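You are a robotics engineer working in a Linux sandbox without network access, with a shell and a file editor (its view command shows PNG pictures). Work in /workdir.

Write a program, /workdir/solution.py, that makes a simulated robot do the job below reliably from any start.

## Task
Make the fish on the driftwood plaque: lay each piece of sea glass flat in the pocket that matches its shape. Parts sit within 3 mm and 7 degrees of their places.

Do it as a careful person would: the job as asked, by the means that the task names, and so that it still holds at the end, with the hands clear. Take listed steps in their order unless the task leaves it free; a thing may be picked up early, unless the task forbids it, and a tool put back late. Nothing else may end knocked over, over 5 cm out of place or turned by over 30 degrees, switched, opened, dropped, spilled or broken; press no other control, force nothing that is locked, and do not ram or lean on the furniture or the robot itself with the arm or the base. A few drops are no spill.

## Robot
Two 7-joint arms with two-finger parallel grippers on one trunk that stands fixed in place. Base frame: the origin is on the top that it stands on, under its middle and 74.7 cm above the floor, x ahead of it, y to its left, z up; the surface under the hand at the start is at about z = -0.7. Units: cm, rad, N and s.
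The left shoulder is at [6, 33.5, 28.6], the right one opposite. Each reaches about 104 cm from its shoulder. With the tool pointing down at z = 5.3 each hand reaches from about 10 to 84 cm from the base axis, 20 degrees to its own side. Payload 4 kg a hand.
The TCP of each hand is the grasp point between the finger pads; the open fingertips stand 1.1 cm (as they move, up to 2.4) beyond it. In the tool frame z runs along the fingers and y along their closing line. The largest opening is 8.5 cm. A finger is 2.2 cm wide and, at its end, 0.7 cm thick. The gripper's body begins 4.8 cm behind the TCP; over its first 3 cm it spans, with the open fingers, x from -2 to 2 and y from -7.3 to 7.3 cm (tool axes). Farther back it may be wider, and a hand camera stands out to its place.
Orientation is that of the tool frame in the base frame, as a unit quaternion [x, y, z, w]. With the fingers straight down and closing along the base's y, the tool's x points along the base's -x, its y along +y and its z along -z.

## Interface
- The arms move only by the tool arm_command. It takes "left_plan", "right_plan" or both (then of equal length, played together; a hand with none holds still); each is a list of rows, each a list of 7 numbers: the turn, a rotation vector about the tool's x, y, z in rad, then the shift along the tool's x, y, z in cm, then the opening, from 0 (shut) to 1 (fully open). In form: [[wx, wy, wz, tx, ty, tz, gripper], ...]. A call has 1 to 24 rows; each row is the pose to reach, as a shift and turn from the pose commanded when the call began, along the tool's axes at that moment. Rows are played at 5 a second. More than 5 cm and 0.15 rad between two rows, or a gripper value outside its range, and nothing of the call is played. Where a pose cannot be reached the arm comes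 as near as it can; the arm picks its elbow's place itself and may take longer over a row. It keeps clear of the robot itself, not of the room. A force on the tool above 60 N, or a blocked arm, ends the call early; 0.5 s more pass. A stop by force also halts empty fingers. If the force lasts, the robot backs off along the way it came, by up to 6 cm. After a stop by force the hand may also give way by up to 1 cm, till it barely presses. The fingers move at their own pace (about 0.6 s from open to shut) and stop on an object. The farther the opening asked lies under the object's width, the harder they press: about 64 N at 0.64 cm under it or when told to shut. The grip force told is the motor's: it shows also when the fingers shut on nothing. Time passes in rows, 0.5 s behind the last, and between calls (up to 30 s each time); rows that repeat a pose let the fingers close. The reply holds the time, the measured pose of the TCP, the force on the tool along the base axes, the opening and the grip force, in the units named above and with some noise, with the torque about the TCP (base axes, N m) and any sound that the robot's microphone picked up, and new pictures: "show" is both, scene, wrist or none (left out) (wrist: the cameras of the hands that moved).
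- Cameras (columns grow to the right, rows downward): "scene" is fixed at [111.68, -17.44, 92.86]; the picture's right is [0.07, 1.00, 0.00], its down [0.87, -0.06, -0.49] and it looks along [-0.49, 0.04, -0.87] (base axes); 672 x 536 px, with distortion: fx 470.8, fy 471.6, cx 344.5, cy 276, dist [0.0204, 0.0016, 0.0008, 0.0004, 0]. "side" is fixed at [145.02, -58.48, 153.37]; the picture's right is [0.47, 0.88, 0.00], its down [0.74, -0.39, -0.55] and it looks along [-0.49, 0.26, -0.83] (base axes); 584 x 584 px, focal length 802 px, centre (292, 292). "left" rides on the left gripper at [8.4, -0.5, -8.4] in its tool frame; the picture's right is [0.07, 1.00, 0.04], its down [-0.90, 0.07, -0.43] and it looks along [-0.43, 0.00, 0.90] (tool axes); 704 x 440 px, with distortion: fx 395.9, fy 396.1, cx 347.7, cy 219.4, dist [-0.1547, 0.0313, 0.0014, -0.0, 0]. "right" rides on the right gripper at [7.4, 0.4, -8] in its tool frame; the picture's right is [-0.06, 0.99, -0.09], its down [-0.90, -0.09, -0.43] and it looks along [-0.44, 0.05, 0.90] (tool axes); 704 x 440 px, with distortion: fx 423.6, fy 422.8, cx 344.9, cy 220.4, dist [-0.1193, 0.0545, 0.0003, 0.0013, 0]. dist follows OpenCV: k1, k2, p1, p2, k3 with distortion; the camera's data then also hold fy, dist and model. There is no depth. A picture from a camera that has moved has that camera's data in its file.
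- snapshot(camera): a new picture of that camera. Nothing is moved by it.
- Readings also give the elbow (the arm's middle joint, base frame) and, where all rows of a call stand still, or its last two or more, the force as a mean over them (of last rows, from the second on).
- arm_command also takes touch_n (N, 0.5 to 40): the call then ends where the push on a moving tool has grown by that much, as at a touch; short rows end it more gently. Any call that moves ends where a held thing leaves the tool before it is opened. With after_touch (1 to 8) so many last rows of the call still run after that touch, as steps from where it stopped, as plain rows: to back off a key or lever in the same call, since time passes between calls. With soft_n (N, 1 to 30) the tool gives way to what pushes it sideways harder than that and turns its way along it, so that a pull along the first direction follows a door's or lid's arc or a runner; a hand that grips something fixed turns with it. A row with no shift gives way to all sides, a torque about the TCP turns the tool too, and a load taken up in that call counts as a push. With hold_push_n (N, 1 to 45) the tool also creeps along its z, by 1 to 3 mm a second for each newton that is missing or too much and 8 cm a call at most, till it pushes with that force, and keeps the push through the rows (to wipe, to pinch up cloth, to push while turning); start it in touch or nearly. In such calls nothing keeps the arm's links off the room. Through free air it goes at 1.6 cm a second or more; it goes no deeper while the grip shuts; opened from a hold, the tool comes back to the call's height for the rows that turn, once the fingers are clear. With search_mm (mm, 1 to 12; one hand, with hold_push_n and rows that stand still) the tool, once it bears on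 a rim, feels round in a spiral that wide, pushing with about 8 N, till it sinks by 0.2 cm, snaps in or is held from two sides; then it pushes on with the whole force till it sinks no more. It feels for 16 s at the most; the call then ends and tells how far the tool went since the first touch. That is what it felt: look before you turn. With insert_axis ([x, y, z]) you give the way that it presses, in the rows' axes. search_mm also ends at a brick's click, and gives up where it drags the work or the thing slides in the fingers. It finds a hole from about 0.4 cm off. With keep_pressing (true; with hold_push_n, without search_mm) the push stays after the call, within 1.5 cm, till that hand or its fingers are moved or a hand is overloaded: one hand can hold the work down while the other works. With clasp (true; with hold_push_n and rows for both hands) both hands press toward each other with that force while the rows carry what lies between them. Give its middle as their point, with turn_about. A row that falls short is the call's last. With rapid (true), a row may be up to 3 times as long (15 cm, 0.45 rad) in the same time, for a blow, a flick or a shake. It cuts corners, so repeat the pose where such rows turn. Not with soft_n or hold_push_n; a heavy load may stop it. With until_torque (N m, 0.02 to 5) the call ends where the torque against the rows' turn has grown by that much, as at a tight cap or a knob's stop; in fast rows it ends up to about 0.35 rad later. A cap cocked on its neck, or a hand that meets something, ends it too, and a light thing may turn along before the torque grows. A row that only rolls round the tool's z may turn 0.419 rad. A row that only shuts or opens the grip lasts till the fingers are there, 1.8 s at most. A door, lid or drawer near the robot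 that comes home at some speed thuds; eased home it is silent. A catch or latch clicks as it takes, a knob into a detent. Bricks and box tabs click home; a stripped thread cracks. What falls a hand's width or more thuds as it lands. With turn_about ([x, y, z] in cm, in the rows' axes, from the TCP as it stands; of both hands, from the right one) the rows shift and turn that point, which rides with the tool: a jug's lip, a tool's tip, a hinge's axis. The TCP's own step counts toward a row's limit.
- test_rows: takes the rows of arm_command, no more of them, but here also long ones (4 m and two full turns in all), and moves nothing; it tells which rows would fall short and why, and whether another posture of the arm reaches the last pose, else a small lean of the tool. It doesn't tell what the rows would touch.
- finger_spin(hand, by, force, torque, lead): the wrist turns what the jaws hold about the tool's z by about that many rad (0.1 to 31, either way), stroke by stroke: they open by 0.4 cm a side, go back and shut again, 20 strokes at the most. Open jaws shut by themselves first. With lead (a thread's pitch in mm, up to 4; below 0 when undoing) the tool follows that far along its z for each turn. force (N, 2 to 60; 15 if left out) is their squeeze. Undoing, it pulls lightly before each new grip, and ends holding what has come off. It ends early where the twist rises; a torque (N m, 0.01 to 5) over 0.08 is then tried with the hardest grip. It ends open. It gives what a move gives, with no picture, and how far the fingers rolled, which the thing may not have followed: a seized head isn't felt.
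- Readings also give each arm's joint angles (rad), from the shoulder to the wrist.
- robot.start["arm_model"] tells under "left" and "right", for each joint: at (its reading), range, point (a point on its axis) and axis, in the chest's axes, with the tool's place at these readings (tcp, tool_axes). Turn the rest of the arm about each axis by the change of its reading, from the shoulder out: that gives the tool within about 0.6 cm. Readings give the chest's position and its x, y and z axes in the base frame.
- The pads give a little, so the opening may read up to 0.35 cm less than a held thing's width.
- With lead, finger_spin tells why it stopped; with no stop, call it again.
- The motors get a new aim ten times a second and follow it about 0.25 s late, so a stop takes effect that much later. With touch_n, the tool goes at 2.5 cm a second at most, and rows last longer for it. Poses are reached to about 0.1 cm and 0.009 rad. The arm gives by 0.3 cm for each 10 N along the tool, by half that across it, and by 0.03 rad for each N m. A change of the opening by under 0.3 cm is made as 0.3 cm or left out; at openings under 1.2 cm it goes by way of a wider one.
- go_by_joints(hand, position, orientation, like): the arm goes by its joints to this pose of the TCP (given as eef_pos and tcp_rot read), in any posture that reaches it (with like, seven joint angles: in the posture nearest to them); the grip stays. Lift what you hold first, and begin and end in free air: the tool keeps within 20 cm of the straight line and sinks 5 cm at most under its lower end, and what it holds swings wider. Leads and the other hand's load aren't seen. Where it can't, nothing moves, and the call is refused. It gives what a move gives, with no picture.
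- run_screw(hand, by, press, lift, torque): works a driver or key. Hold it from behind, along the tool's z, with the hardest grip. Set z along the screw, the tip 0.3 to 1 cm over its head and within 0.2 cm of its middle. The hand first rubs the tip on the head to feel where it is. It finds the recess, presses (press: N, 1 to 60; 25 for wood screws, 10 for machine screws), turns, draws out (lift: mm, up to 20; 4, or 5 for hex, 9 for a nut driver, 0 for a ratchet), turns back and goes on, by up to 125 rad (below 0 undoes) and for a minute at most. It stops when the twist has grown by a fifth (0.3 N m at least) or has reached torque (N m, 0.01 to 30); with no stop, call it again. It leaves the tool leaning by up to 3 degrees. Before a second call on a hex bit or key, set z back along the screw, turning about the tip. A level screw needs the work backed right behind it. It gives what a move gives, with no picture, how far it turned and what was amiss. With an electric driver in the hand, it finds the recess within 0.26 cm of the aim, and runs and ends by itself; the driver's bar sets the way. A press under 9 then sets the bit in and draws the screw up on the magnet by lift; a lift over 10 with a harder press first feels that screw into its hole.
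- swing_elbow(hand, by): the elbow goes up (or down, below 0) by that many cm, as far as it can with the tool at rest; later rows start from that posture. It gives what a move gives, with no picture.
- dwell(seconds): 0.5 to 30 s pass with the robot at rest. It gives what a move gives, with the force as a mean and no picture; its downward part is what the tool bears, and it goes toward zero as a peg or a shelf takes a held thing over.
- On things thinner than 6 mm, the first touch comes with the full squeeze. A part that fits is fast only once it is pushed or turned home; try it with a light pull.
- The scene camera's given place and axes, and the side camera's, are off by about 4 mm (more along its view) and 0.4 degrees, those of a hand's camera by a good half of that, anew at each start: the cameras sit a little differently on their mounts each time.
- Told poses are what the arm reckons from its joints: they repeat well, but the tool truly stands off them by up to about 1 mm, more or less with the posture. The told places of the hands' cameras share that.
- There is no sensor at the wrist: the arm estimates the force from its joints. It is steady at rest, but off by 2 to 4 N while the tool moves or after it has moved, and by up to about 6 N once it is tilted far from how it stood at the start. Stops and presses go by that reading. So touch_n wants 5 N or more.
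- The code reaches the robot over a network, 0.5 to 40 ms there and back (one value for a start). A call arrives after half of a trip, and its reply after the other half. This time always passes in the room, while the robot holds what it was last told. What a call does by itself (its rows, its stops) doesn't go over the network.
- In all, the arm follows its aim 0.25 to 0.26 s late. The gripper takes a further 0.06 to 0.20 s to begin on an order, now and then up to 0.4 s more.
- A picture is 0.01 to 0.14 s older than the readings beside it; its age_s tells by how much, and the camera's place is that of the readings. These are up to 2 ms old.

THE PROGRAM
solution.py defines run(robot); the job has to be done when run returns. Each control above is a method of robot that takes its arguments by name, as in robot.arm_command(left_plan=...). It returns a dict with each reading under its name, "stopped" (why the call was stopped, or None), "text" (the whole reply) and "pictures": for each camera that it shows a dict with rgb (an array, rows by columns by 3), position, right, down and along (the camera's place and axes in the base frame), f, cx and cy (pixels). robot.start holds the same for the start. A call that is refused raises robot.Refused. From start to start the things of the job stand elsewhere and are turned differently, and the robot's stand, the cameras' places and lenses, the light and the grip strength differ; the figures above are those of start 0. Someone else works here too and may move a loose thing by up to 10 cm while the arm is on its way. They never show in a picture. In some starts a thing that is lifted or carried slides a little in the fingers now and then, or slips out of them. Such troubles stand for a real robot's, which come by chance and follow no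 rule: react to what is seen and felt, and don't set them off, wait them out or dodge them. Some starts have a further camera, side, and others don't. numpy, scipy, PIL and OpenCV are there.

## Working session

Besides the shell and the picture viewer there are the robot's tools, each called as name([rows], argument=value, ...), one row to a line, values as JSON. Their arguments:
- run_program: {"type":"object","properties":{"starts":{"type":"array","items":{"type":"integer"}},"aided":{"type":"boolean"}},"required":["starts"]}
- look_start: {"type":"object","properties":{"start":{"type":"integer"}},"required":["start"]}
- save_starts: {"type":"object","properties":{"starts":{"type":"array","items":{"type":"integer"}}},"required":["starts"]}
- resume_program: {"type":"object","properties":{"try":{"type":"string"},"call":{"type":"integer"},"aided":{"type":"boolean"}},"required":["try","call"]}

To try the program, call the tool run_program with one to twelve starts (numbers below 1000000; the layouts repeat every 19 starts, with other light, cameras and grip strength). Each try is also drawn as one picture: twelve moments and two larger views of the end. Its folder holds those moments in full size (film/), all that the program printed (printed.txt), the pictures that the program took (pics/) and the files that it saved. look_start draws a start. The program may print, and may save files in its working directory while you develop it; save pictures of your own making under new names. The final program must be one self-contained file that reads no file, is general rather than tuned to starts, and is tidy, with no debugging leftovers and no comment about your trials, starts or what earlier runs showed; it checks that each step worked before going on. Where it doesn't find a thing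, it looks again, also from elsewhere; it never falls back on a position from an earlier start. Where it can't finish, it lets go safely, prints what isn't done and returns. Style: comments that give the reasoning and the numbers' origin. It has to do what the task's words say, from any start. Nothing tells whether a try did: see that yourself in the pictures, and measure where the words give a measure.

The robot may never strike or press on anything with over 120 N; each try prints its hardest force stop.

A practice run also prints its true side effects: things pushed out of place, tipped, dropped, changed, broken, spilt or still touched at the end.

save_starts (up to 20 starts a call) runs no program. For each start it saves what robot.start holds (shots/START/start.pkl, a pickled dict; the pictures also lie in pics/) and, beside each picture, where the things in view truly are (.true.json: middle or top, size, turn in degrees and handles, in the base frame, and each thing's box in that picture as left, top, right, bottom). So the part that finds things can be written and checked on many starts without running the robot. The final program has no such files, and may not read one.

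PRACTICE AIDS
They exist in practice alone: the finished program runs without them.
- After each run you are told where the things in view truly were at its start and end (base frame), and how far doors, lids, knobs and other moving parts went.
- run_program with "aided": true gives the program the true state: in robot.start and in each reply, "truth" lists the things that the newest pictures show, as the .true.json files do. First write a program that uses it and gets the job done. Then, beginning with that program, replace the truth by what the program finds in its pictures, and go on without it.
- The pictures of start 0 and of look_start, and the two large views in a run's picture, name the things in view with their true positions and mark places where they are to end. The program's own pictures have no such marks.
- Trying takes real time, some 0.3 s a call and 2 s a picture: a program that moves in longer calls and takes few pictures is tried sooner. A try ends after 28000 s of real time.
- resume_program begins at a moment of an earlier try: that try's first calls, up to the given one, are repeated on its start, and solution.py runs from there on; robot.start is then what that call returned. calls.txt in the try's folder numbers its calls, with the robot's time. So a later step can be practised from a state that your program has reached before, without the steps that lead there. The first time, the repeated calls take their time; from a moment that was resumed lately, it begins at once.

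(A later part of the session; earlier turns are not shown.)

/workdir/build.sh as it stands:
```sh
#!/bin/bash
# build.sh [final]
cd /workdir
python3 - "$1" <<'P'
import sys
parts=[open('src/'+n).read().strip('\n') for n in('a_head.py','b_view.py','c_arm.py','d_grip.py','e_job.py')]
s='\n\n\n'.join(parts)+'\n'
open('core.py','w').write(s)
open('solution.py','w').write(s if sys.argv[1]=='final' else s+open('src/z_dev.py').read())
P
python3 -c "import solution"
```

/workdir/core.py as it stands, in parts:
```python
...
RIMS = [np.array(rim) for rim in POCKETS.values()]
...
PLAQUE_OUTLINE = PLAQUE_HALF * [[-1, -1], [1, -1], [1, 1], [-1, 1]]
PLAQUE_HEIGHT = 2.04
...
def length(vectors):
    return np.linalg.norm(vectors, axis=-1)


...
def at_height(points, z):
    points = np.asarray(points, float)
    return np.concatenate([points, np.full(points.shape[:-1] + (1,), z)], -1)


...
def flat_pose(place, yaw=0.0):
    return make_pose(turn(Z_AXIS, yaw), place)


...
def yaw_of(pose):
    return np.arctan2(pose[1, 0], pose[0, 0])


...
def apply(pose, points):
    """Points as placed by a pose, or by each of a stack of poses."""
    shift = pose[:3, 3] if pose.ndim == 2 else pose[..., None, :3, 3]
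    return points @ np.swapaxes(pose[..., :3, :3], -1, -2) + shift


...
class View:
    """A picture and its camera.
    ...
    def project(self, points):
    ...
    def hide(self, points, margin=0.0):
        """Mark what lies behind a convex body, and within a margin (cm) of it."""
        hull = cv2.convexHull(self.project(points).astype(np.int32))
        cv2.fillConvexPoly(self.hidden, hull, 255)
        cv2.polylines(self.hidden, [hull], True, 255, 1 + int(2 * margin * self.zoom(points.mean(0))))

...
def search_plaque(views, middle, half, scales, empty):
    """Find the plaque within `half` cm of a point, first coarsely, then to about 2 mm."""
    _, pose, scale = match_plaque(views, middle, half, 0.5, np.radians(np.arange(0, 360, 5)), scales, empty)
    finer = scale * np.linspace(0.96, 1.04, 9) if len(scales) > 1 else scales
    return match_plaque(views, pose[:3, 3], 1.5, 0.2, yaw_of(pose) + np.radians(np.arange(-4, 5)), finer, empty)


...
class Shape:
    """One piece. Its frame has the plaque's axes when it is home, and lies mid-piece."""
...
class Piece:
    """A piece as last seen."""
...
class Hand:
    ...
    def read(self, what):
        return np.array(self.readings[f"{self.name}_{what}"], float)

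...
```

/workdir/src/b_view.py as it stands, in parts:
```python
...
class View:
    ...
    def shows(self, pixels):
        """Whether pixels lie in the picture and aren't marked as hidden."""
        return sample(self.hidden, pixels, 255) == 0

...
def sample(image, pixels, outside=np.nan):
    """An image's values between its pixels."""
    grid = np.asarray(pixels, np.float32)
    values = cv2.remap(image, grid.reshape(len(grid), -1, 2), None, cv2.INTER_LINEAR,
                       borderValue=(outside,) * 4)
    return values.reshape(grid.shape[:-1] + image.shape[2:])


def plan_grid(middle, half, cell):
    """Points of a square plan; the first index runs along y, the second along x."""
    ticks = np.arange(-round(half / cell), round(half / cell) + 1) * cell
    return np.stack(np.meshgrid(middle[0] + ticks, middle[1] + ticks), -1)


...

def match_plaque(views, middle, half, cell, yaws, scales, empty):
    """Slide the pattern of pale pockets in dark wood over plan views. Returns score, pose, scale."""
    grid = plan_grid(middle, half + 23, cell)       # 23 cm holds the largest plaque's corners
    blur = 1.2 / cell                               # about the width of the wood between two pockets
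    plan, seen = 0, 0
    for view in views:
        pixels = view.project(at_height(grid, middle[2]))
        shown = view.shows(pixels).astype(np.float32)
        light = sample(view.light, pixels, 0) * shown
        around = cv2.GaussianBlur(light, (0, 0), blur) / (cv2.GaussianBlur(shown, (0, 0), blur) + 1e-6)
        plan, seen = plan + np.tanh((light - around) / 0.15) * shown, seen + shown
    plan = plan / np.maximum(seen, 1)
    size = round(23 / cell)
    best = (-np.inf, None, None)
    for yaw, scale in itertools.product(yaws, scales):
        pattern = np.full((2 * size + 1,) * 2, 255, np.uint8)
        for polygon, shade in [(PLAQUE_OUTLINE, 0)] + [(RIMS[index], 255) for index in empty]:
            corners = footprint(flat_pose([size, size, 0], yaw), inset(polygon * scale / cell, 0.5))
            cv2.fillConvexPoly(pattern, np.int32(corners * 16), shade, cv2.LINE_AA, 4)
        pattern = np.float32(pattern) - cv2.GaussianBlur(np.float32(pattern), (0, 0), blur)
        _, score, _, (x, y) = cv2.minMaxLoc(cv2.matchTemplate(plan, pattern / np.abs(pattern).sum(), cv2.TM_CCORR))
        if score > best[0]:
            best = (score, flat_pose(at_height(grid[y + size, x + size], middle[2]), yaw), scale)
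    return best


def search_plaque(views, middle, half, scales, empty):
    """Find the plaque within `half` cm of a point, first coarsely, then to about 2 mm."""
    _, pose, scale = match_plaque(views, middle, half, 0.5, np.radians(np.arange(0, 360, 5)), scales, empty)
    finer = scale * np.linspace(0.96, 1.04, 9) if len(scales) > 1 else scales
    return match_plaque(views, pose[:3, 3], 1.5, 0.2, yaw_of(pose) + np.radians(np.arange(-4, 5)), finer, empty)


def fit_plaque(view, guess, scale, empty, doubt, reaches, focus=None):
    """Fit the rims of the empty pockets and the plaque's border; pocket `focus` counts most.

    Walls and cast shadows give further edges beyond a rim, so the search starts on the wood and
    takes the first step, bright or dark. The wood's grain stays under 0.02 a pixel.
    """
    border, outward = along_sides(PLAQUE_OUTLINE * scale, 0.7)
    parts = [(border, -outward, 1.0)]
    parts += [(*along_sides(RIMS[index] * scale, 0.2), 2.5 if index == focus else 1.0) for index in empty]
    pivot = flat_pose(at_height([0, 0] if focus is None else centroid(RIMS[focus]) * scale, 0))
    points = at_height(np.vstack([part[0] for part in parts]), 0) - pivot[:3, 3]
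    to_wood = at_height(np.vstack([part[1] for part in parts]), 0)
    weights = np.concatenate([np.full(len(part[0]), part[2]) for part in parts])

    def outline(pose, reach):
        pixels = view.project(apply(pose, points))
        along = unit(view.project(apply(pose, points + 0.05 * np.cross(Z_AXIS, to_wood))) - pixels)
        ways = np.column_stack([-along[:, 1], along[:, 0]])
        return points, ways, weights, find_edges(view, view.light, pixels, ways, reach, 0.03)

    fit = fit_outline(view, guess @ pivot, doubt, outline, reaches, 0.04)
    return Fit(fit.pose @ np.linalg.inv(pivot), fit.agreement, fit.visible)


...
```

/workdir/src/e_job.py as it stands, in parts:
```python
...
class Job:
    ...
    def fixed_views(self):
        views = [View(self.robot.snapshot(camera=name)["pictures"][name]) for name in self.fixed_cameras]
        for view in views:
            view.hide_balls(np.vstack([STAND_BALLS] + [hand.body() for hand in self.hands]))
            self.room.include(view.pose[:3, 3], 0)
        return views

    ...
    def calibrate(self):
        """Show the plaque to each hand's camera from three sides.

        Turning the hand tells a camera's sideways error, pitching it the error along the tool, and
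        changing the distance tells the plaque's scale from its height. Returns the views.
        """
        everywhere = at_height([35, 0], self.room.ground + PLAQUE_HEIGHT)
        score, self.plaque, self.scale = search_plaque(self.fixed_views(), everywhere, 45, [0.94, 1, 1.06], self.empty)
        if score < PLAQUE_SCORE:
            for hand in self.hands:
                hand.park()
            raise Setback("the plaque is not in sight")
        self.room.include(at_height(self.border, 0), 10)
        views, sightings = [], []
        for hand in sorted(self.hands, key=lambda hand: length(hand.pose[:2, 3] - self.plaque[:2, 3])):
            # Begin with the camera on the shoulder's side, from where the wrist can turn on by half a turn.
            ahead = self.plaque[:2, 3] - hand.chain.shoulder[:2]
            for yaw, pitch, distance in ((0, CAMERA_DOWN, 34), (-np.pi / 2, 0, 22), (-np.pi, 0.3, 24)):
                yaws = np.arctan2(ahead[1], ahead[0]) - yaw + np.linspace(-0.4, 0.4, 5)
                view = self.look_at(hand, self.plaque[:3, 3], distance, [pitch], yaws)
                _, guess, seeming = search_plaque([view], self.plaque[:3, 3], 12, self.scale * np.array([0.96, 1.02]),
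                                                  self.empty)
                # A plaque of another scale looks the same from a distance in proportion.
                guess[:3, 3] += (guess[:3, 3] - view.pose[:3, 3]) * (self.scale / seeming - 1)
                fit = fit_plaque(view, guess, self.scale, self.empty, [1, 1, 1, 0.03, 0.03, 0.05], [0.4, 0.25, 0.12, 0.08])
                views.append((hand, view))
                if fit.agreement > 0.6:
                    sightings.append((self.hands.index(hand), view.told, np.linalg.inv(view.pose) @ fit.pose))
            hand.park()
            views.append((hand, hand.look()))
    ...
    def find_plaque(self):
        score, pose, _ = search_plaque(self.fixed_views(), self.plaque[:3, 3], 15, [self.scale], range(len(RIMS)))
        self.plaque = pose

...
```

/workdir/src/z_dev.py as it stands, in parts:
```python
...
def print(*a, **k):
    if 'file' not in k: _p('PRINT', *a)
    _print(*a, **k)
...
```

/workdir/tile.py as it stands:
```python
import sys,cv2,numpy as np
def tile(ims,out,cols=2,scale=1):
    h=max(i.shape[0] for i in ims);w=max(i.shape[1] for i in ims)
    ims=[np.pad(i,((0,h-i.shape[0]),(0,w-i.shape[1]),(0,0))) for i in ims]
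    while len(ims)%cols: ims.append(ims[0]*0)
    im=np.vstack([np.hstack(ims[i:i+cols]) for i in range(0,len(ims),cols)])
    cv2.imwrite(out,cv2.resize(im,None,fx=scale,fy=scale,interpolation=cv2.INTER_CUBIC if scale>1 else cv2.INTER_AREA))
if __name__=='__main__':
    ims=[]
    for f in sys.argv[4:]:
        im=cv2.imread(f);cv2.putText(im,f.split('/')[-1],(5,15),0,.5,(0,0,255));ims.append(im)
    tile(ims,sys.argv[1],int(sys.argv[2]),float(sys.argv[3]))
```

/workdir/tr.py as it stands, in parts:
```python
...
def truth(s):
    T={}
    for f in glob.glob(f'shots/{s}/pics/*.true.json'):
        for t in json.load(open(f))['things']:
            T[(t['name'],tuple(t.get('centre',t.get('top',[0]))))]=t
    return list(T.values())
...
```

```bash
cd /workdir && cat runs/005_start16/dev.log | head -12 | cut -c1-200; cat > dv.py <<'E'
import pickle,glob,sys
from core import *
from tile import tile
np.set_printoptions(precision=3,suppress=True,linewidth=200)
def rundir(r): return sorted(glob.glob('runs/%03d_*'%r))[0]
def load(r,n):
    d=pickle.load(open(rundir(r)+'/v%03d.pkl'%n,'rb'));d['pic']['rgb']=cv2.imdecode(d['pic']['rgb'],1)
    v=View(d['pic']);v.pose=d['pose'];v.hidden=cv2.imdecode(d['hidden'],0);v.bgr=d['pic']['rgb'][...,::-1].copy()
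    mk=lambda p:Piece(Shape(p[0],d['scale']),*p[1:])
    if d['load']:d['load']=mk(d['load'])
    d['placed']=[mk(p) for p in d['placed']];d['loose']=[mk(p) for p in d['loose']]
    return v,d
def masked(v):
    im=v.bgr.copy();cv2.drawContours(im,cv2.findContours(v.hidden,cv2.RETR_LIST,cv2.CHAIN_APPROX_NONE)[0],-1,(255,0,255));return im
def draw(im,v,pts,col=(0,0,255),hull=True,k=1,o=(0,0)):
    p=np.float32((v.project(pts)-o+.5)*k-.5)
    if hull:p=cv2.convexHull(p)
    cv2.polylines(im,[np.int32(p*16)],True,col,1,cv2.LINE_AA,4)
if __name__=='__main__':
    r=int(sys.argv[1]);ims=[]
    for n in sys.argv[4:]:
        v,d=load(r,int(n));im=masked(v) if int(n)>0 else v.bgr
        if d['load']:draw(im,v,apply(d['tool']@d['load'].pose,d['load'].shape.solid))
        cv2.putText(im,n+' '+d['who'],(5,18),0,.6,(0,0,255),2);ims.append(im)
    tile(ims,'v/a.png',int(sys.argv[2]),float(sys.argv[3]))
E
python3 dv.py 5 2 1 1 2
```

```text
   0.0 VIEW 1 calibrate
   0.0 VIEW 2 calibrate
   0.0 search_plaque 0.16 (35.40 -8.80 1.34 -97.0) 1.018 t0.6
   3.1   . go_ l travel<park<calibrate [39.14, 32.94, 55.97] F [-0.8, 0.9, 1.0] gap 8.51 0.0 dq 0.14  
   5.9   . go_ r travel<park<calibrate [39.13, -32.89, 55.96] F [1.8, 0.7, -0.5] gap 8.51 0.1 dq 0.10  
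   5.9 Traceback (most recent call last):
  File "solution.py", line 1423, in run
    try: _run(_Robot(robot))
         ~~~~^^^^^^^^^^^^^^^
  File "solution.py", line 1352, in run
    Job(robot).work()
    ~~~~~~~~~~~~~~~^^
```

View /workdir/v/a.png

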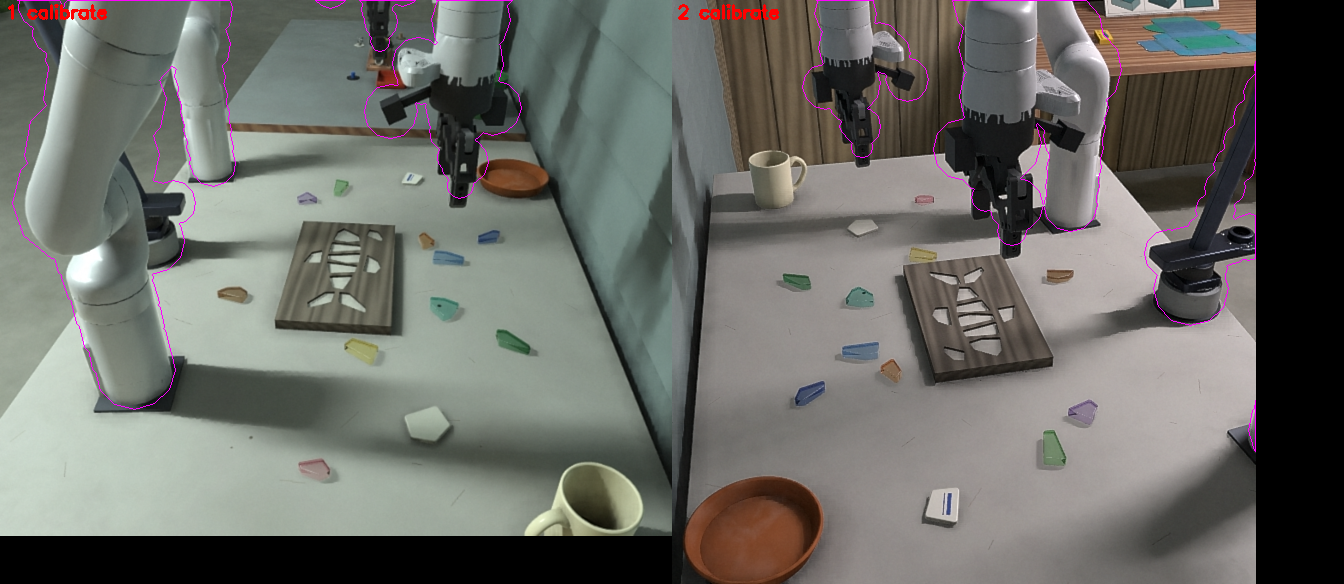

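```bash
cd /workdir && cat > tp.py <<'E'
import pickle,tr
from dv import *
class Fake:
    Refused=KeyError
    def __init__(s,n): s.start=pickle.load(open(f'shots/{n}/start.pkl','rb'))
    def snapshot(s,camera): return s.start
if __name__=='__main__':
  for s in range(20):
    j=Job(Fake(s));pq=[t for t in tr.truth(s) if 'plaque' in t['name']][0];k=pq['size'][0]/32
    V=j.fixed_views();out=[]
    for vs in (V,V[:1],V[1:]):
        sc,pose,scale=search_plaque(vs,np.array([35,0,1.34]),45,[.94,1,1.06],range(10))
        out.append('%.2f d%.1f y%.0f k%.3f |'%(sc,length(pose[:2,3]-pq['centre'][:2]),np.degrees(yaw_of(pose))-pq['yaw'],scale/k))
    V[0].hide(apply(flat_pose(np.array(pq['centre']),np.radians(pq['yaw'])),at_height(PLAQUE_OUTLINE*k,1)),2)
    print(s,*out,'false %.2f'%search_plaque(V[:1],np.array([35,0,1.34]),45,[.94,1,1.06],range(10))[0])
E
python3 tp.py
```

```text
0 0.40 d1.2 y0 k1.020 | 0.40 d1.4 y0 k1.030 | 0.42 d1.0 y0 k1.020 | false 0.14
1 0.29 d0.6 y-0 k1.084 | 0.35 d0.9 y-0 k1.043 | 0.29 d0.2 y-0 k1.022 | false 0.12
2 0.36 d0.9 y1 k1.030 | 0.38 d0.8 y-0 k1.030 | 0.39 d1.1 y1 k1.040 | false 0.18
3 0.35 d0.4 y0 k1.031 | 0.39 d0.6 y0 k1.022 | 0.36 d0.1 y0 k1.031 | false 0.10
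4 0.31 d0.6 y-1 k1.035 | 0.30 d0.5 y1 k1.013 | 0.14 d52.6 y180 k1.013 | false 0.10
5 0.27 d0.7 y0 k1.043 | 0.36 d0.9 y0 k1.023 | 0.40 d1.0 y0 k1.043 | false 0.10
6 0.35 d0.4 y-1 k1.013 | 0.36 d0.5 y0 k1.024 | 0.46 d0.4 y0 k1.003 | false 0.15
7 0.35 d0.9 y-0 k1.049 | 0.37 d0.7 y-0 k1.060 | 0.37 d0.9 y-0 k1.026 | false 0.08
8 0.38 d0.9 y1 k1.044 | 0.38 d1.0 y1 k1.033 | 0.20 d0.6 y1 k1.044 | false 0.11
9 0.25 d0.8 y-0 k1.044 | 0.33 d1.2 y-0 k1.034 | 0.31 d0.4 y-0 k1.044 | false 0.11
10 0.25 d0.5 y-0 k1.049 | 0.31 d0.9 y1 k1.028 | 0.44 d0.8 y-0 k1.016 | false 0.13
11 0.16 d1.0 y1 k1.003 | 0.32 d0.4 y-0 k1.033 | 0.31 d2.0 y1 k1.063 | false 0.10
12 0.23 d1.1 y1 k1.042 | 0.39 d0.6 y1 k1.053 | 0.41 d1.1 y-0 k1.021 | false 0.15
13 0.25 d0.5 y0 k1.065 | 0.32 d0.4 y0 k1.036 | 0.29 d0.7 y0 k1.044 | false 0.12
14 0.33 d0.8 y-2 k1.009 | 0.27 d0.9 y-1 k1.040 | 0.16 d0.6 y0 k1.040 | false 0.09
15 0.40 d0.4 y1 k1.039 | 0.35 d0.3 y-0 k1.019 | 0.26 d0.5 y1 k1.019 | false 0.11
16 0.16 d0.6 y0 k1.093 | 0.37 d0.9 y1 k1.063 | 0.29 d1.8 y-0 k1.074 | false 0.11
17 0.27 d0.4 y-0 k1.006 | 0.35 d0.6 y1 k1.058 | 0.35 d0.6 y-0 k1.006 | false 0.11
18 0.22 d1.2 y-0 k1.038 | 0.37 d1.1 y-0 k1.038 | 0.35 d1.2 y-0 k1.026 | false 0.08
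19 0.18 d1.3 y1 k1.010 | 0.41 d1.3 y0 k1.010 | 0.34 d0.7 y1 k1.050 | false 0.10
```

```bash
cd /workdir && cat > ed.py <<'E'
def sub(f,old,new):
    p='/workdir/src/'+f;s=open(p).read();assert s.count(old)==1,(f,s.count(old),old[:60]);open(p,'w').write(s.replace(old,new))
def between(f,a,b,new):
    p='/workdir/src/'+f;s=open(p).read();assert s.count(a)==1,(f,s.count(a),a);i=s.index(a);j=s.index(b,i+1) if b else len(s);open(p,'w').write(s[:i]+new+s[j:])
E
python3 - <<'E'
from ed import *
between('b_view.py','def match_plaque(','    size = round(23','''def match_plaque(view, middle, half, cell, yaws, scales, empty):
    """Slide the pattern of pale pockets in dark wood over a plan view. Returns score, pose, scale."""
    grid = plan_grid(middle, half + 23, cell)       # 23 cm holds the largest plaque's corners
    blur = 1.2 / cell                               # about the width of the wood between two pockets
    pixels = view.project(at_height(grid, middle[2]))
    shown = view.shows(pixels).astype(np.float32)
    light = sample(view.light, pixels, 0) * shown
    around = cv2.GaussianBlur(light, (0, 0), blur) / (cv2.GaussianBlur(shown, (0, 0), blur) + 1e-6)
    plan = np.tanh((light - around) / 0.15) * shown
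''')
between('b_view.py','def search_plaque(','def fit_plaque(','''def search_plaque(view, guess, half, degrees, scales, empty):
    """Find the plaque within `half` cm and so many degrees of a guess, first coarsely, then to about 2 mm."""
    yaws = yaw_of(guess) + np.radians(np.arange(-degrees, degrees + 1, 5))
    _, pose, scale = match_plaque(view, guess[:3, 3], half, 0.5, yaws, scales, empty)
    finer = scale * np.linspace(0.96, 1.04, 9) if len(scales) > 1 else scales
    return match_plaque(view, pose[:3, 3], 1.5, 0.2, yaw_of(pose) + np.radians(np.arange(-4, 5)), finer, empty)


''')
between('e_job.py','        everywhere = at_height','        if score < PLAQUE','''        ahead = flat_pose([35, 0, self.room.ground + PLAQUE_HEIGHT])
        score, self.plaque, self.scale = max((search_plaque(view, ahead, 45, 180, [0.94, 1, 1.06], self.empty)
                                              for view in self.fixed_views()), key=lambda match: match[0])
''')
sub('e_job.py','''search_plaque([view], self.plaque[:3, 3], 12, self.scale * np.array([0.96, 1.02]),
                                                  self.empty)''','''search_plaque(view, self.plaque, 12, 30, [0.94, 1, 1.06], self.empty)''')
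sub('e_job.py','search_plaque(self.fixed_views(), self.plaque[:3, 3], 15, [self.scale], range(len(RIMS)))','search_plaque(self.fixed_views()[0], self.plaque, 15, 45, [self.scale], self.empty)')
E
./build.sh
```

```text
(no output)
```

run_program(starts=[16], aided=true)

```text
start 16: the program ran to its end; ended at 481 s after 293 calls; force stops 0; side effects: none; picture: runs/006_start16/film.png
truly, at the start (base frame, cm): sea glass piece middle [50.9, -18.8, 0.2], turned 66.0 degrees; sea glass piece middle [35.3, 23.5, 0.2], turned 161.0 degrees; sea glass piece middle [54.5, -4.6, 0.2], turned 74.0 degrees; sea glass piece middle [37.5, -28.0, 0.2], turned 56.0 degrees; sea glass piece middle [28.1, 18.6, 0.2], turned -151.0 degrees; sea glass piece middle [60.3, -27.1, 0.2], turned -93.0 degrees; sea glass piece middle [63.5, 2.4, 0.2], turned -109.0 degrees; sea glass piece middle [16.8, -13.7, 0.2], turned -17.0 degrees; sea glass piece middle [50.9, 1.5, 0.2], turned -65.0 degrees; sea glass piece middle [30.8, -48.4, 0.2], turned 132.0 degrees; pottery shard middle [45.3, -42.2, -0.1], turned 14.0 degrees; driftwood plaque middle [35.0, -8.3, 0.5], turned -97.0 degrees; pottery shard middle [52.0, 27.7, -0.1], turned -112.0 degrees; mug middle [57.7, -59.4, 4.3], turned -166.0 degrees
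truly, at the end (base frame, cm): sea glass piece middle [36.4, 2.1, 1.6], turned -98.0 degrees; sea glass piece middle [35.9, -2.2, 1.6], turned -97.0 degrees; sea glass piece middle [35.4, -5.4, 1.6], turned -97.0 degrees; sea glass piece middle [35.1, -8.6, 1.6], turned -97.0 degrees; sea glass piece middle [34.7, -12.6, 1.6], turned -97.0 degrees; sea glass piece middle [36.4, -18.0, 1.6], turned -97.0 degrees; sea glass piece middle [31.5, -17.3, 1.6], turned -97.0 degrees; sea glass piece middle [40.5, -7.7, 1.6], turned -96.0 degrees; sea glass piece middle [30.0, -4.9, 1.6], turned -97.0 degrees; sea glass piece middle [41.6, 2.0, 1.6], turned -97.0 degrees
empty []
sim 481 s, real 352 s, cpu 26 s
```

```bash
cd /workdir && grep -v "  \. \|VIEW" runs/006_start16/dev.log | cut -c1-220 | head -120
```

```text
   0.0 search_plaque 0.37 (35.30 -9.00 1.34 -96.0) 1.000 t0.6
   0.0 search_plaque 0.29 (36.50 -7.30 1.34 -97.0) 1.000 t0.6
   7.5 search_plaque 0.38 (35.60 -8.50 1.34 -97.0) 0.940 t0.3
   7.5 fit_plaque v3 agree 0.89 vis 0.94 [-0.031 -0.382 -0.122  0.003  0.     0.001]
  20.9 search_plaque 0.29 (35.50 -8.20 1.34 -97.0) 0.940 t0.3
  20.9 fit_plaque v4 agree 0.95 vis 0.90 [-0.022 -0.611  0.038  0.001 -0.001  0.001]
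  24.0 search_plaque 0.35 (35.30 -8.30 1.34 -96.0) 0.940 t0.3
  24.0 fit_plaque v5 agree 0.96 vis 0.91 [-0.021 -0.5   -0.024 -0.001 -0.001 -0.016]
  35.2 search_plaque 0.39 (35.30 -8.50 1.34 -97.0) 0.931 t0.3
  35.2 fit_plaque v7 agree 0.88 vis 0.98 [-0.013 -0.446  0.122  0.002  0.001  0.   ]
  40.2 search_plaque 0.39 (34.90 -8.50 1.34 -97.0) 0.931 t0.3
  40.2 fit_plaque v8 agree 0.88 vis 0.85 [-0.059  0.121  0.112 -0.003  0.     0.002]
  45.7 search_plaque 0.33 (35.50 -8.50 1.34 -96.0) 0.921 t0.3
  45.7 fit_plaque v9 agree 0.93 vis 0.91 [-0.062 -0.394  0.364 -0.001 -0.004 -0.017]
  52.2 mounts [ 0.113 -0.033 -0.025 -0.002  0.    -0.001] [ 0.158 -0.078  0.058  0.002  0.    -0.001] (35.02 -8.34 1.43 -96.9) scale 0.9323 [0.023 0.021 0.017 0.036 0.018 0.025]
  52.2 seen v11 t0.6 #9(63.10 2.49 0.18 162.9):0.81 #9(50.63 1.40 0.18 59.4):0.90 #3(37.35 -27.90 0.18 56.2):0.96 #7(16.48 -13.85 0.18 -7.2):0.69 #1(53.66 -4.37 0.18 -107.1):0.86 #0(50.79 -18.36 0.18 67.6):0.84 #6(59.69 
  52.2 seen v6 t0.8 #8(51.27 1.30 0.18 -64.6):1.00 #6(63.88 2.33 0.18 -111.9):0.91 #3(37.74 -28.13 0.18 56.2):1.00 #7(17.02 -14.08 0.18 -12.1):0.86 #2(54.14 -4.57 0.18 74.6):0.86 #6(60.09 -27.03 0.18 8.6):0.75 #0(51.42 -
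  52.2 seen v12 t0.8 #6(63.96 2.35 0.18 -107.4):0.59 #9(17.79 -13.38 0.18 132.3):0.86 #8(51.65 1.53 0.18 -63.6):0.92 #3(38.21 -27.69 0.18 53.6):0.87 #5(60.40 -26.70 0.18 -87.5):0.66 #0(51.60 -18.40 0.18 66.8):0.73 #2(54.
  52.2 seen v10 t0.5 #1(35.40 23.65 0.18 161.4):1.00 #4(28.23 18.61 0.18 -150.8):1.00 #9(64.65 53.35 0.18 -138.4):0.62 #9(67.16 53.15 0.18 -170.6):0.68 #9(9.86 28.99 0.18 159.4):0.50
  52.2 seen v7 t0.4 #7(16.90 -13.82 0.18 -17.5):0.77 #8(38.12 -28.13 0.18 -27.9):0.61 #1(35.39 23.74 0.18 161.9):0.91
  52.2 seen v3 t0.4 #3(37.61 -28.06 0.18 56.3):1.00 #4(28.16 18.78 0.18 -150.3):0.80
  52.2 seen v9 t0.3 #4(51.34 -18.34 0.18 -14.0):0.50 #2(54.10 -4.57 0.18 73.9):1.00
  52.2 seen v5 t0.4 #3(37.58 -28.07 0.18 55.9):0.98 #7(50.88 -18.89 0.18 -63.4):0.48
  52.2 seen v8 t0.4 #8(51.18 1.33 0.18 -61.7):0.71 #7(37.39 -27.69 0.18 157.7):0.59
  52.2 seen v4 t0.3
  52.2 loose #6(64,2):0.91*3 #6(60,-27):0.75*3 #9(31,-48):0.90*3 #9(65,53):0.62*1 #9(67,53):0.68*1 #9(11,30):0.51*2 #1(35,24):0.91*5 #4(28,19):0.80*5 #2(54,-5):1.00*4 #7(51,-19):0.48*5 #8(51,1):0.71*4 #7(37,-28):0.59*7
  52.2 PLAN #6 left cost 7.0 w 2.39 gripcost 0.0 lean 0.00 t0.5 grasp (63.98 2.13 2.57 -151.9) 
  64.5 seen v13 t0.3 #6(63.53 2.34 0.18 -109.8):0.98
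  64.5 PLAN #6 left cost 2.5 w 2.39 gripcost 0.0 lean 0.00 t0.1 grasp (63.64 2.15 2.57 -149.8) 
  67.9 FEEL take False rest [ 0.004  0.006 -0.018]
  71.4 fit_glass measure_load<lay_in v14 #6 agree 0.77 vis 0.59 [-0.006  0.081 -0.012 -0.003 -0.003  0.013]
  76.7 fit_plaque v15 agree 0.91 vis 0.49 [-0.005  0.034  0.015 -0.001  0.001  0.001]
  80.4 FEEL lay_in False rest [-0.015  0.059  0.252]
  83.9 loose #6(60,-27):0.75*3 #9(31,-48):0.90*3 #9(65,53):0.62*1 #9(67,53):0.68*1 #9(11,30):0.51*2 #1(35,24):0.91*5 #4(28,19):0.80*5 #2(54,-5):1.00*4 #7(51,-19):0.48*5 #8(51,1):0.71*4 #7(37,-28):0.59*7
  83.9 PLAN #8 left cost 6.7 w 3.60 gripcost 1.6 lean 0.00 t0.3 grasp (51.14 1.58 2.47 -148.3) 
  90.9 seen v17 t0.2 #8(51.13 1.36 0.18 -63.9):1.00 #2(54.18 -4.58 0.18 73.9):0.95
  90.9 PLAN #8 left cost 4.8 w 3.60 gripcost 1.6 lean 0.00 t0.1 grasp (51.10 1.61 2.47 -150.5) 
  94.2 FEEL take False rest [ 0.015 -0.068 -0.019]
  98.0 fit_glass measure_load<lay_in v18 #8 agree 0.96 vis 0.66 [ 0.042  0.029 -0.012 -0.002  0.003  0.007]
 102.4 fit_plaque v19 agree 0.95 vis 0.58 [ 0.024  0.034  0.012 -0.002  0.001  0.   ]
 108.5 FEEL lay_in True rest [0.053 0.088 0.258]
 112.2 loose #6(60,-27):0.75*3 #9(31,-48):0.90*3 #9(65,53):0.62*1 #9(67,53):0.68*1 #9(11,30):0.51*2 #1(35,24):0.91*5 #4(28,19):0.80*5 #7(51,-19):0.48*5 #7(37,-28):0.59*7 #2(54,-5):0.95*5
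 112.2 PLAN #4 left cost 6.4 w 3.55 gripcost 0.5 lean 0.00 t0.2 grasp (28.46 18.64 2.47 -133.0) 
 117.0 seen v21 t0.2 #1(35.48 23.82 0.18 162.6):0.95 #4(28.27 18.76 0.18 -150.4):0.99
 117.0 PLAN #4 left cost 4.6 w 3.55 gripcost 0.5 lean 0.00 t0.1 grasp (28.56 18.61 2.48 -133.1) 
 120.2 FEEL take False rest [0.089 0.088 0.025]
 124.0 fit_glass measure_load<lay_in v22 #4 agree 0.87 vis 0.67 [-0.067  0.085 -0.032  0.003 -0.007  0.002]
 129.5 fit_plaque v23 agree 0.97 vis 0.42 [-0.02  -0.011  0.011 -0.002 -0.002 -0.001]
 135.4 FEEL lay_in False rest [0.043 0.075 0.233]
 139.6 loose #6(60,-27):0.75*3 #9(31,-48):0.90*3 #9(65,53):0.62*1 #9(67,53):0.68*1 #9(11,30):0.51*2 #7(51,-19):0.48*5 #7(37,-28):0.59*7 #2(54,-5):0.95*5 #1(35,24):0.95*6
 139.6 PLAN #1 left cost 9.9 w 5.37 gripcost 0.3 lean 0.00 t0.2 grasp (35.35 23.51 2.18 -22.6) 
 144.6 seen v25 t0.2 #1(35.44 23.75 0.18 161.5):0.98
 144.6 PLAN #1 left cost 7.6 w 5.37 gripcost 0.3 lean 0.00 t0.1 grasp (35.30 23.44 2.18 -23.7) 
 147.8 FEEL take False rest [ 0.071 -0.009 -0.022]
 151.6 fit_glass measure_load<lay_in v26 #1 agree 0.92 vis 0.74 [ 0.102 -0.251 -0.004  0.     0.001 -0.009]
 160.0 fit_plaque v27 agree 0.95 vis 0.46 [ 0.048 -0.018 -0.004  0.001 -0.001  0.   ]
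 165.4 FEEL lay_in True rest [-0.055 -0.114  0.75 ]
 170.0 FEEL lay_in True rest [0.103 0.021 0.76 ]
 174.5 FEEL lay_in True rest [-0.016 -0.067  0.761]
 178.5 FEEL lay_in True rest [-0.032 -0.132  0.75 ]
 183.6 FEEL lay_in True rest [0.018 0.046 0.279]
 187.1 loose #6(60,-27):0.75*3 #9(31,-48):0.90*3 #9(65,53):0.62*1 #9(67,53):0.68*1 #9(11,30):0.51*2 #7(51,-19):0.48*5 #7(37,-28):0.59*7 #2(54,-5):0.95*5
 187.1 PLAN #9 right cost 13.9 w 2.32 gripcost 0.1 lean 0.00 t0.1 grasp (30.73 -48.37 2.57 10.7) 
 200.4 seen v29 t0.2 #9(30.81 -48.43 0.18 132.0):0.98
 200.4 PLAN #9 right cost 4.0 w 2.32 gripcost 0.1 lean 0.00 t0.1 grasp (30.83 -48.59 2.57 8.9) 
 203.7 FEEL take False rest [-0.036 -0.004 -0.032]
 207.4 fit_glass measure_load<lay_in v30 #9 agree 0.89 vis 0.51 [ 0.024  0.017 -0.019 -0.001  0.003 -0.026]
 213.7 fit_plaque v31 agree 0.95 vis 0.49 [-0.009  0.104  0.027 -0.     0.002 -0.002]
 219.7 FEEL lay_in True rest [ 0.008 -0.017  0.521]
 223.2 PLAN #2 right cost 30.4 w 5.52 gripcost 1.8 lean 0.00 t0.1 grasp (54.71 -3.90 2.15 73.9) 
 228.8 seen v33 t0.2 #2(54.15 -4.56 0.17 74.1):0.98
 228.8 PLAN #2 right cost 27.7 w 5.52 gripcost 1.8 lean 0.00 t0.1 grasp (54.67 -3.88 2.15 74.1) 
 232.1 FEEL take False rest [ 0.005  0.004 -0.04 ]
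 235.6 fit_glass measure_load<lay_in v34 #2 agree 0.96 vis 0.72 [-0.099  0.15  -0.04  -0.001 -0.007  0.002]
 235.6 route 2 t1.5
 248.7 fit_plaque v35 agree 0.88 vis 0.46 [-0.046  0.067  0.057 -0.    -0.003 -0.002]
 254.8 FEEL lay_in True rest [0.02  0.005 0.197]
 266.3 seen v37 t0.4 #7(16.48 -13.85 0.18 -7.4):0.70 #3(37.35 -27.89 0.18 56.3):0.97 #0(50.78 -18.40 0.18 69.4):0.89 #5(59.86 -26.80 0.18 -90.0):0.48
 266.3 seen v38 t0.5 #7(18.12 -13.45 0.18 -18.0):0.68 #3(38.20 -27.71 0.18 53.5):0.90 #5(60.78 -26.90 0.18 -86.0):0.68 #0(51.60 -18.39 0.18 66.9):0.75 #7(9.90 30.22 0.18 5.4):0.57
 266.3 seen v39 t0.3 #3(37.71 -28.31 0.18 55.7):0.85 #7(17.19 -14.00 0.18 -18.0):0.73
 266.3 seen v40 t0.4 #3(37.56 -28.20 0.18 56.5):1.00 #0(51.23 -18.81 0.18 65.6):0.92 #5(60.06 -27.10 0.18 -92.9):0.96
 266.3 loose #9(65,53):0.62*0 #7(10,30):0.57*3 #7(17,-14):0.73*3 #7(37,-28):0.59*11 #7(51,-19):0.48*8 #5(60,-27):0.96*6
 266.3 PLAN #5 right cost 9.5 w 2.66 gripcost 0.5 lean 0.00 t0.1 grasp (59.65 -27.03 2.55 -53.3) 
 274.8 seen v41 t0.3 #0(51.05 -18.56 0.18 65.4):0.75 #5(60.08 -27.06 0.18 -92.7):0.96
 274.8 PLAN #5 right cost 4.5 w 2.66 gripcost 0.5 lean 0.00 t0.1 grasp (59.67 -26.99 2.55 -53.1) 
 278.6 FEEL take False rest [ 0.011 -0.008 -0.003]
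 282.1 fit_glass measure_load<lay_in v42 #5 agree 0.76 vis 0.64 [ 0.028 -0.025 -0.006  0.002 -0.002  0.005]
 285.6 fit_plaque v43 agree 1.00 vis 0.42 [ 0.008 -0.031 -0.016 -0.     0.003 -0.004]
 291.6 FEEL lay_in True rest [-0.03  -0.015  0.329]
 295.1 loose #9(65,53):0.62*0 #7(10,30):0.57*3 #7(17,-14):0.73*3 #7(37,-28):0.59*11 #0(51,-19):0.75*9
 295.1 PLAN #0 right cost 10.9 w 4.65 gripcost 0.1 lean 0.00 t0.1 grasp (51.17 -18.58 2.32 -100.6) 
 299.7 seen v45 t0.2 #0(51.17 -18.55 0.18 66.3):1.00
 299.7 PLAN #0 right cost 9.2 w 4.65 gripcost 0.1 lean 0.00 t0.1 grasp (51.30 -18.57 2.32 -99.7) 
 303.0 FEEL take False rest [-0.029  0.005  0.019]
 306.8 fit_glass measure_load<lay_in v46 #0 agree 0.87 vis 0.74 [ 0.09   0.065 -0.032 -0.003  0.006  0.003]
 316.8 fit_plaque v47 agree 0.92 vis 0.39 [ 0.062  0.091  0.044 -0.002  0.002 -0.001]
 320.5 FEEL lay_in False rest [-0.019 -0.021  0.169]
 324.0 PLAN #7 left cost 14.5 w 4.74 gripcost 0.2 lean 0.00 t0.1 grasp (17.01 -13.93 2.31 66.4) 
 335.7 seen v49 t0.2 #7(16.88 -13.91 0.18 -17.0):0.97
 335.7 PLAN #7 left cost 5.8 w 4.74 gripcost 0.2 lean 0.00 t0.1 grasp (16.70 -13.84 2.30 67.4) 
 339.0 FEEL take False rest [0.014 0.026 0.028]
 342.7 fit_glass measure_load<lay_in v50 #7 agree 0.98 vis 0.72 [-0.004 -0.061 -0.048  0.003  0.001 -0.009]
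 349.6 fit_plaque v51 agree 0.96 vis 0.50 [ 0.043 -0.036  0.028 -0.001 -0.001 -0.001]
 353.6 FEEL lay_in False rest [ 0.027 -0.028  0.194]
 362.7 seen v53 t0.2 #3(37.35 -27.90 0.18 56.2):0.97
 362.7 seen v54 t0.3 #3(38.21 -27.73 0.18 53.8):0.90
 362.7 seen v55 t0.2 #3(37.61 -28.34 0.18 55.7):1.00
 362.7 seen v56 t0.3 #3(37.67 -28.00 0.18 55.9):1.00 #3(60.86 -63.41 0.18 -28.6):0.47 #3(9.43 -29.42 0.18 76.6):0.51
 367.3 seen v57 t0.2 #3(37.60 -28.13 0.18 53.8):0.68
 374.4 seen v58 t0.1
 382.2 seen v59 t0.1
 389.5 seen v60 t0.1
 396.1 seen v61 t0.2
 403.1 seen v62 t0.1
 410.2 seen v63 t0.2
 413.7 seen v64 t0.2 #3(37.56 -28.22 0.18 56.0):0.99
 413.7 PLAN #3 left cost 11.1 w 5.14 gripcost 0.5 lean 0.00 t0.1 grasp (37.51 -28.32 2.23 45.0) 
 418.5 seen v65 t0.2 #3(37.52 -28.11 0.18 55.7):1.00
 418.5 PLAN #3 left cost 9.3 w 5.14 gripcost 0.5 lean 0.00 t0.1 grasp (37.48 -28.20 2.23 44.8) 
 421.9 FEEL take False rest [-0.076  0.016  0.011]
```

```bash
cd /workdir && awk '/PLAN/{n++} n>=1 && n<=2' runs/006_start16/dev.log | grep "  \. \|VIEW" | cut -c1-200; grep VIEW runs/006_start16/dev.log | awk '{printf "%s:%s ", $3,$4}' | cut -c1-900
```

```text
  62.9   . go_ l travel<reach<approach [63.97, 2.1, 6.82] F [0.4, 1.7, 0.2] gap 8.51 0.1 dq 0.04  
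  63.6   . arm l approach [63.98, 2.14, 6.86] F [0.2, 1.7, 0.1] gap 8.51 0.0 q3 -0.04  
  64.5   . arm l look<approach [63.98, 2.14, 6.86] F [0.3, 1.7, 0.2] gap 8.51 0.0 q3 -0.04  
  64.5 VIEW 13 approach
  66.0   . arm l move<take [63.62, 2.14, 4.53] F [0.0, -0.3, -0.4] gap 3.43 0.1 q3 -0.04  
  67.9   . arm l feel_to<take [63.65, 2.15, 2.55] F [1.6, 1.7, 1.2] gap 3.43 0.0 q3 -0.01  
  69.2   . arm l set_gap<take [63.67, 2.16, 2.62] F [1.4, 1.2, 1.1] gap 2.38 30.2 q3 -0.01  
  70.5   . arm l move<take [63.69, 2.18, 6.91] F [0.4, -0.2, -0.2] gap 2.38 30.4 q3 -0.02  
  71.4   . arm l look<lay_in [63.69, 2.17, 6.91] F [0.5, -0.1, -0.1] gap 2.38 30.2 q3 -0.02  
  71.4 VIEW 14 lay_in
  74.3   . go_ l travel<reach<find_pocket<lay_in [45.22, -11.43, 15.99] F [0.7, 0.8, 0.6] gap 2.38 30.2 dq 0.01  
  75.8   . go_ l travel<reach<find_pocket<lay_in [34.81, -14.49, 6.99] F [0.8, 1.2, 0.2] gap 2.38 30.7 dq 0.01  
  76.7   . arm l look<find_pocket<lay_in [34.82, -14.48, 7.0] F [0.7, 1.2, 0.2] gap 2.38 30.0 q3 -0.01  
  76.7 VIEW 15 find_pocket<lay_in
  78.5   . arm l move<lay_in [31.7, -17.34, 4.82] F [0.8, 0.8, 0.5] gap 2.38 30.2 q3 -0.01  
  80.4   . arm l feel_to<lay_in [31.74, -17.41, 4.03] F [1.3, 1.8, 3.2] gap 2.38 30.8 q3 -0.02  
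  81.7   . arm l set_gap<let_go<lay_in [31.75, -17.41, 3.79] F [2.2, 0.0, 0.4] gap 2.77 0.0 q3 -0.02  
  83.0   . arm l move<let_go<lay_in [31.76, -17.32, 8.08] F [0.6, 1.3, 0.2] gap 2.77 0.1 q3 -0.03  
  83.9   . arm l look<lay_in [31.73, -17.33, 8.07] F [0.5, 1.3, 0.2] gap 2.77 0.2 q3 -0.03  
  83.9 VIEW 16 lay_in
1:calibrate 2:calibrate 3:look_at<calibrate 4:look_at<calibrate 5:look_at<calibrate 6:calibrate 7:look_at<calibrate 8:look_at<calibrate 9:look_at<calibrate 10:calibrate 11: 12: 13:approach 14:lay_in 15:find_pocket<lay_in 16:lay_in 17:approach 18:lay_in 19:find_pocket<lay_in 20:lay_in 21:approach 22:lay_in 23:find_pocket<lay_in 24:lay_in 25:approach 26:lay_in 27:find_pocket<lay_in 28:lay_in 29:approach 30:lay_in 31:find_pocket<lay_in 32:lay_in 33:approach 34:lay_in 35:find_pocket<lay_in 36:lay_in 37:search 38:search 39:search 40:search 41:approach 42:lay_in 43:find_pocket<lay_in 44:lay_in 45:approach 46:lay_in 47:find_pocket<lay_in 48:lay_in 49:approach 50:lay_in 51:find_pocket<lay_in 52:lay_in 53:search 54:search 55:search 56:search 57:look_at<search 58:look_at<search 59:look_at<search 60:look_at<search 61:look_at<search 62:look_at<search 63:look_at<search 64:look_at<search 65:approach 6
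```

```bash
cd /workdir && python3 dv.py 6 2 1.3 25 26 27 28; awk '$1>=144 && $1<=187.2' runs/006_start16/dev.log | grep "  \. " | cut -c1-120
```

```text
 144.6   . arm l look<approach [35.33, 23.47, 6.51] F [0.6, 0.2, 1.5] gap 8.51 0.1 q3 0.02  
 145.9   . arm l move<take [35.39, 23.52, 4.14] F [0.4, 0.6, 0.6] gap 6.53 0.0 q3 0.01  
 147.8   . arm l feel_to<take [35.23, 23.46, 2.16] F [-0.3, 0.9, 1.5] gap 6.53 0.1 q3 0.01  
 149.3   . arm l set_gap<take [35.23, 23.39, 2.17] F [0.3, 1.0, 1.0] gap 5.35 37.5 q3 0.01  
 150.7   . arm l move<take [35.26, 23.39, 6.55] F [0.6, 1.6, -1.3] gap 5.35 38.4 q3 0.01  
 151.6   . arm l look<lay_in [35.27, 23.38, 6.51] F [0.6, 1.7, -1.2] gap 5.35 38.2 q3 0.01  
 159.1   . go_ l travel<reach<find_pocket<lay_in [35.28, -6.3, 6.48] F [1.0, 1.8, 0.2] gap 5.35 37.5 dq 0.03  
 160.0   . arm l look<find_pocket<lay_in [35.3, -6.3, 6.5] F [1.2, 1.7, 0.1] gap 5.35 37.9 q3 0.03  
 161.8   . arm l move<lay_in [36.2, -2.16, 4.34] F [-0.1, 1.6, 0.0] gap 5.35 38.1 q3 0.03  
 162.5   . arm l move<settle<lay_in [36.21, -2.16, 4.34] F [-0.1, 1.6, 0.1] gap 5.35 38.5 q3 0.03  
 163.2   . arm l move<settle<lay_in [36.11, -2.17, 4.48] F [0.1, 0.7, -0.8] gap 5.35 37.8 q3 0.03  
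 163.9   . arm l move<settle<lay_in [36.23, -2.05, 4.31] F [0.7, 1.3, -0.9] gap 5.35 38.0 q3 0.03  
 165.4   . arm l feel_to<lay_in [36.3, -2.11, 4.05] F [0.9, 0.3, 2.3] gap 5.35 37.7 q3 0.04 stopped in row 5 (left hand)
 166.1   . arm l move<lay_in [36.2, -2.08, 4.57] F [1.4, -0.1, -0.4] gap 5.35 37.9 q3 0.04  
 166.8   . arm l move<settle<lay_in [36.21, -2.09, 4.31] F [1.3, -0.2, -0.2] gap 5.35 38.0 q3 0.04  
 167.6   . arm l move<settle<lay_in [36.22, -1.97, 4.39] F [0.9, 0.3, -0.5] gap 5.35 38.1 q3 0.04  
 168.2   . arm l move<settle<lay_in [36.22, -1.94, 4.37] F [0.7, 0.8, -0.5] gap 5.35 37.9 q3 0.03  
 170.0   . arm l feel_to<lay_in [36.16, -2.12, 4.06] F [0.2, 0.6, 1.1] gap 5.35 37.6 q3 0.04 stopped in row 6 (left hand
 170.7   . arm l move<lay_in [36.13, -2.06, 4.58] F [-0.2, 1.0, -0.5] gap 5.35 37.6 q3 0.04  
 171.4   . arm l move<settle<lay_in [36.2, -2.24, 4.3] F [0.3, 1.3, -0.2] gap 5.35 38.1 q3 0.04  
 172.1   . arm l move<settle<lay_in [36.06, -2.23, 4.43] F [0.2, 1.1, 0.0] gap 5.35 37.9 q3 0.04  
 172.8   . arm l move<settle<lay_in [36.24, -2.25, 4.27] F [0.3, 1.0, -0.2] gap 5.35 37.8 q3 0.04  
 174.5   . arm l feel_to<lay_in [36.22, -2.25, 4.06] F [0.4, 1.4, 1.5] gap 5.35 38.3 q3 0.04 stopped in row 6 (left hand
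 175.2   . arm l move<lay_in [36.17, -2.23, 4.56] F [0.7, 1.2, -0.3] gap 5.35 38.2 q3 0.04  
 175.9   . arm l move<settle<lay_in [36.26, -2.23, 4.3] F [0.1, 0.9, 0.3] gap 5.35 38.1 q3 0.04  
 176.7   . arm l move<settle<lay_in [36.28, -2.15, 4.39] F [0.1, 1.6, 0.3] gap 5.35 38.6 q3 0.04  
 178.5   . arm l feel_to<lay_in [36.43, -2.16, 4.05] F [0.1, 1.0, 1.0] gap 5.35 38.3 q3 0.04 stopped in row 7 (left hand
 179.2   . arm l move<lay_in [36.35, -2.12, 4.51] F [1.3, 1.5, 0.0] gap 5.35 38.2 q3 0.04  
 179.9   . arm l move<settle<lay_in [36.06, -2.08, 4.38] F [1.8, 1.5, -0.5] gap 5.35 37.6 q3 0.04  
 180.6   . arm l move<settle<lay_in [36.08, -2.1, 4.4] F [1.7, 1.5, -0.5] gap 5.35 38.3 q3 0.04  
 181.3   . arm l move<settle<lay_in [36.08, -2.1, 4.4] F [1.8, 1.4, -0.5] gap 5.35 37.8 q3 0.04  
 183.6   . arm l feel_to<lay_in [36.01, -2.12, 3.58] F [-0.1, 1.6, 1.3] gap 5.35 38.0 q3 0.04 stopped in row 8 (left han
 184.9   . arm l set_gap<let_go<lay_in [36.01, -2.12, 3.57] F [0.3, 1.3, 0.9] gap 5.78 0.1 q3 0.04  
 186.2   . arm l move<let_go<lay_in [35.98, -2.15, 7.85] F [0.2, 1.1, 0.2] gap 5.78 0.1 q3 0.05  
 187.1   . arm l look<lay_in [36.0, -2.17, 7.87] F [-0.1, 0.7, -0.1] gap 5.78 0.1 q3 0.05  
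```

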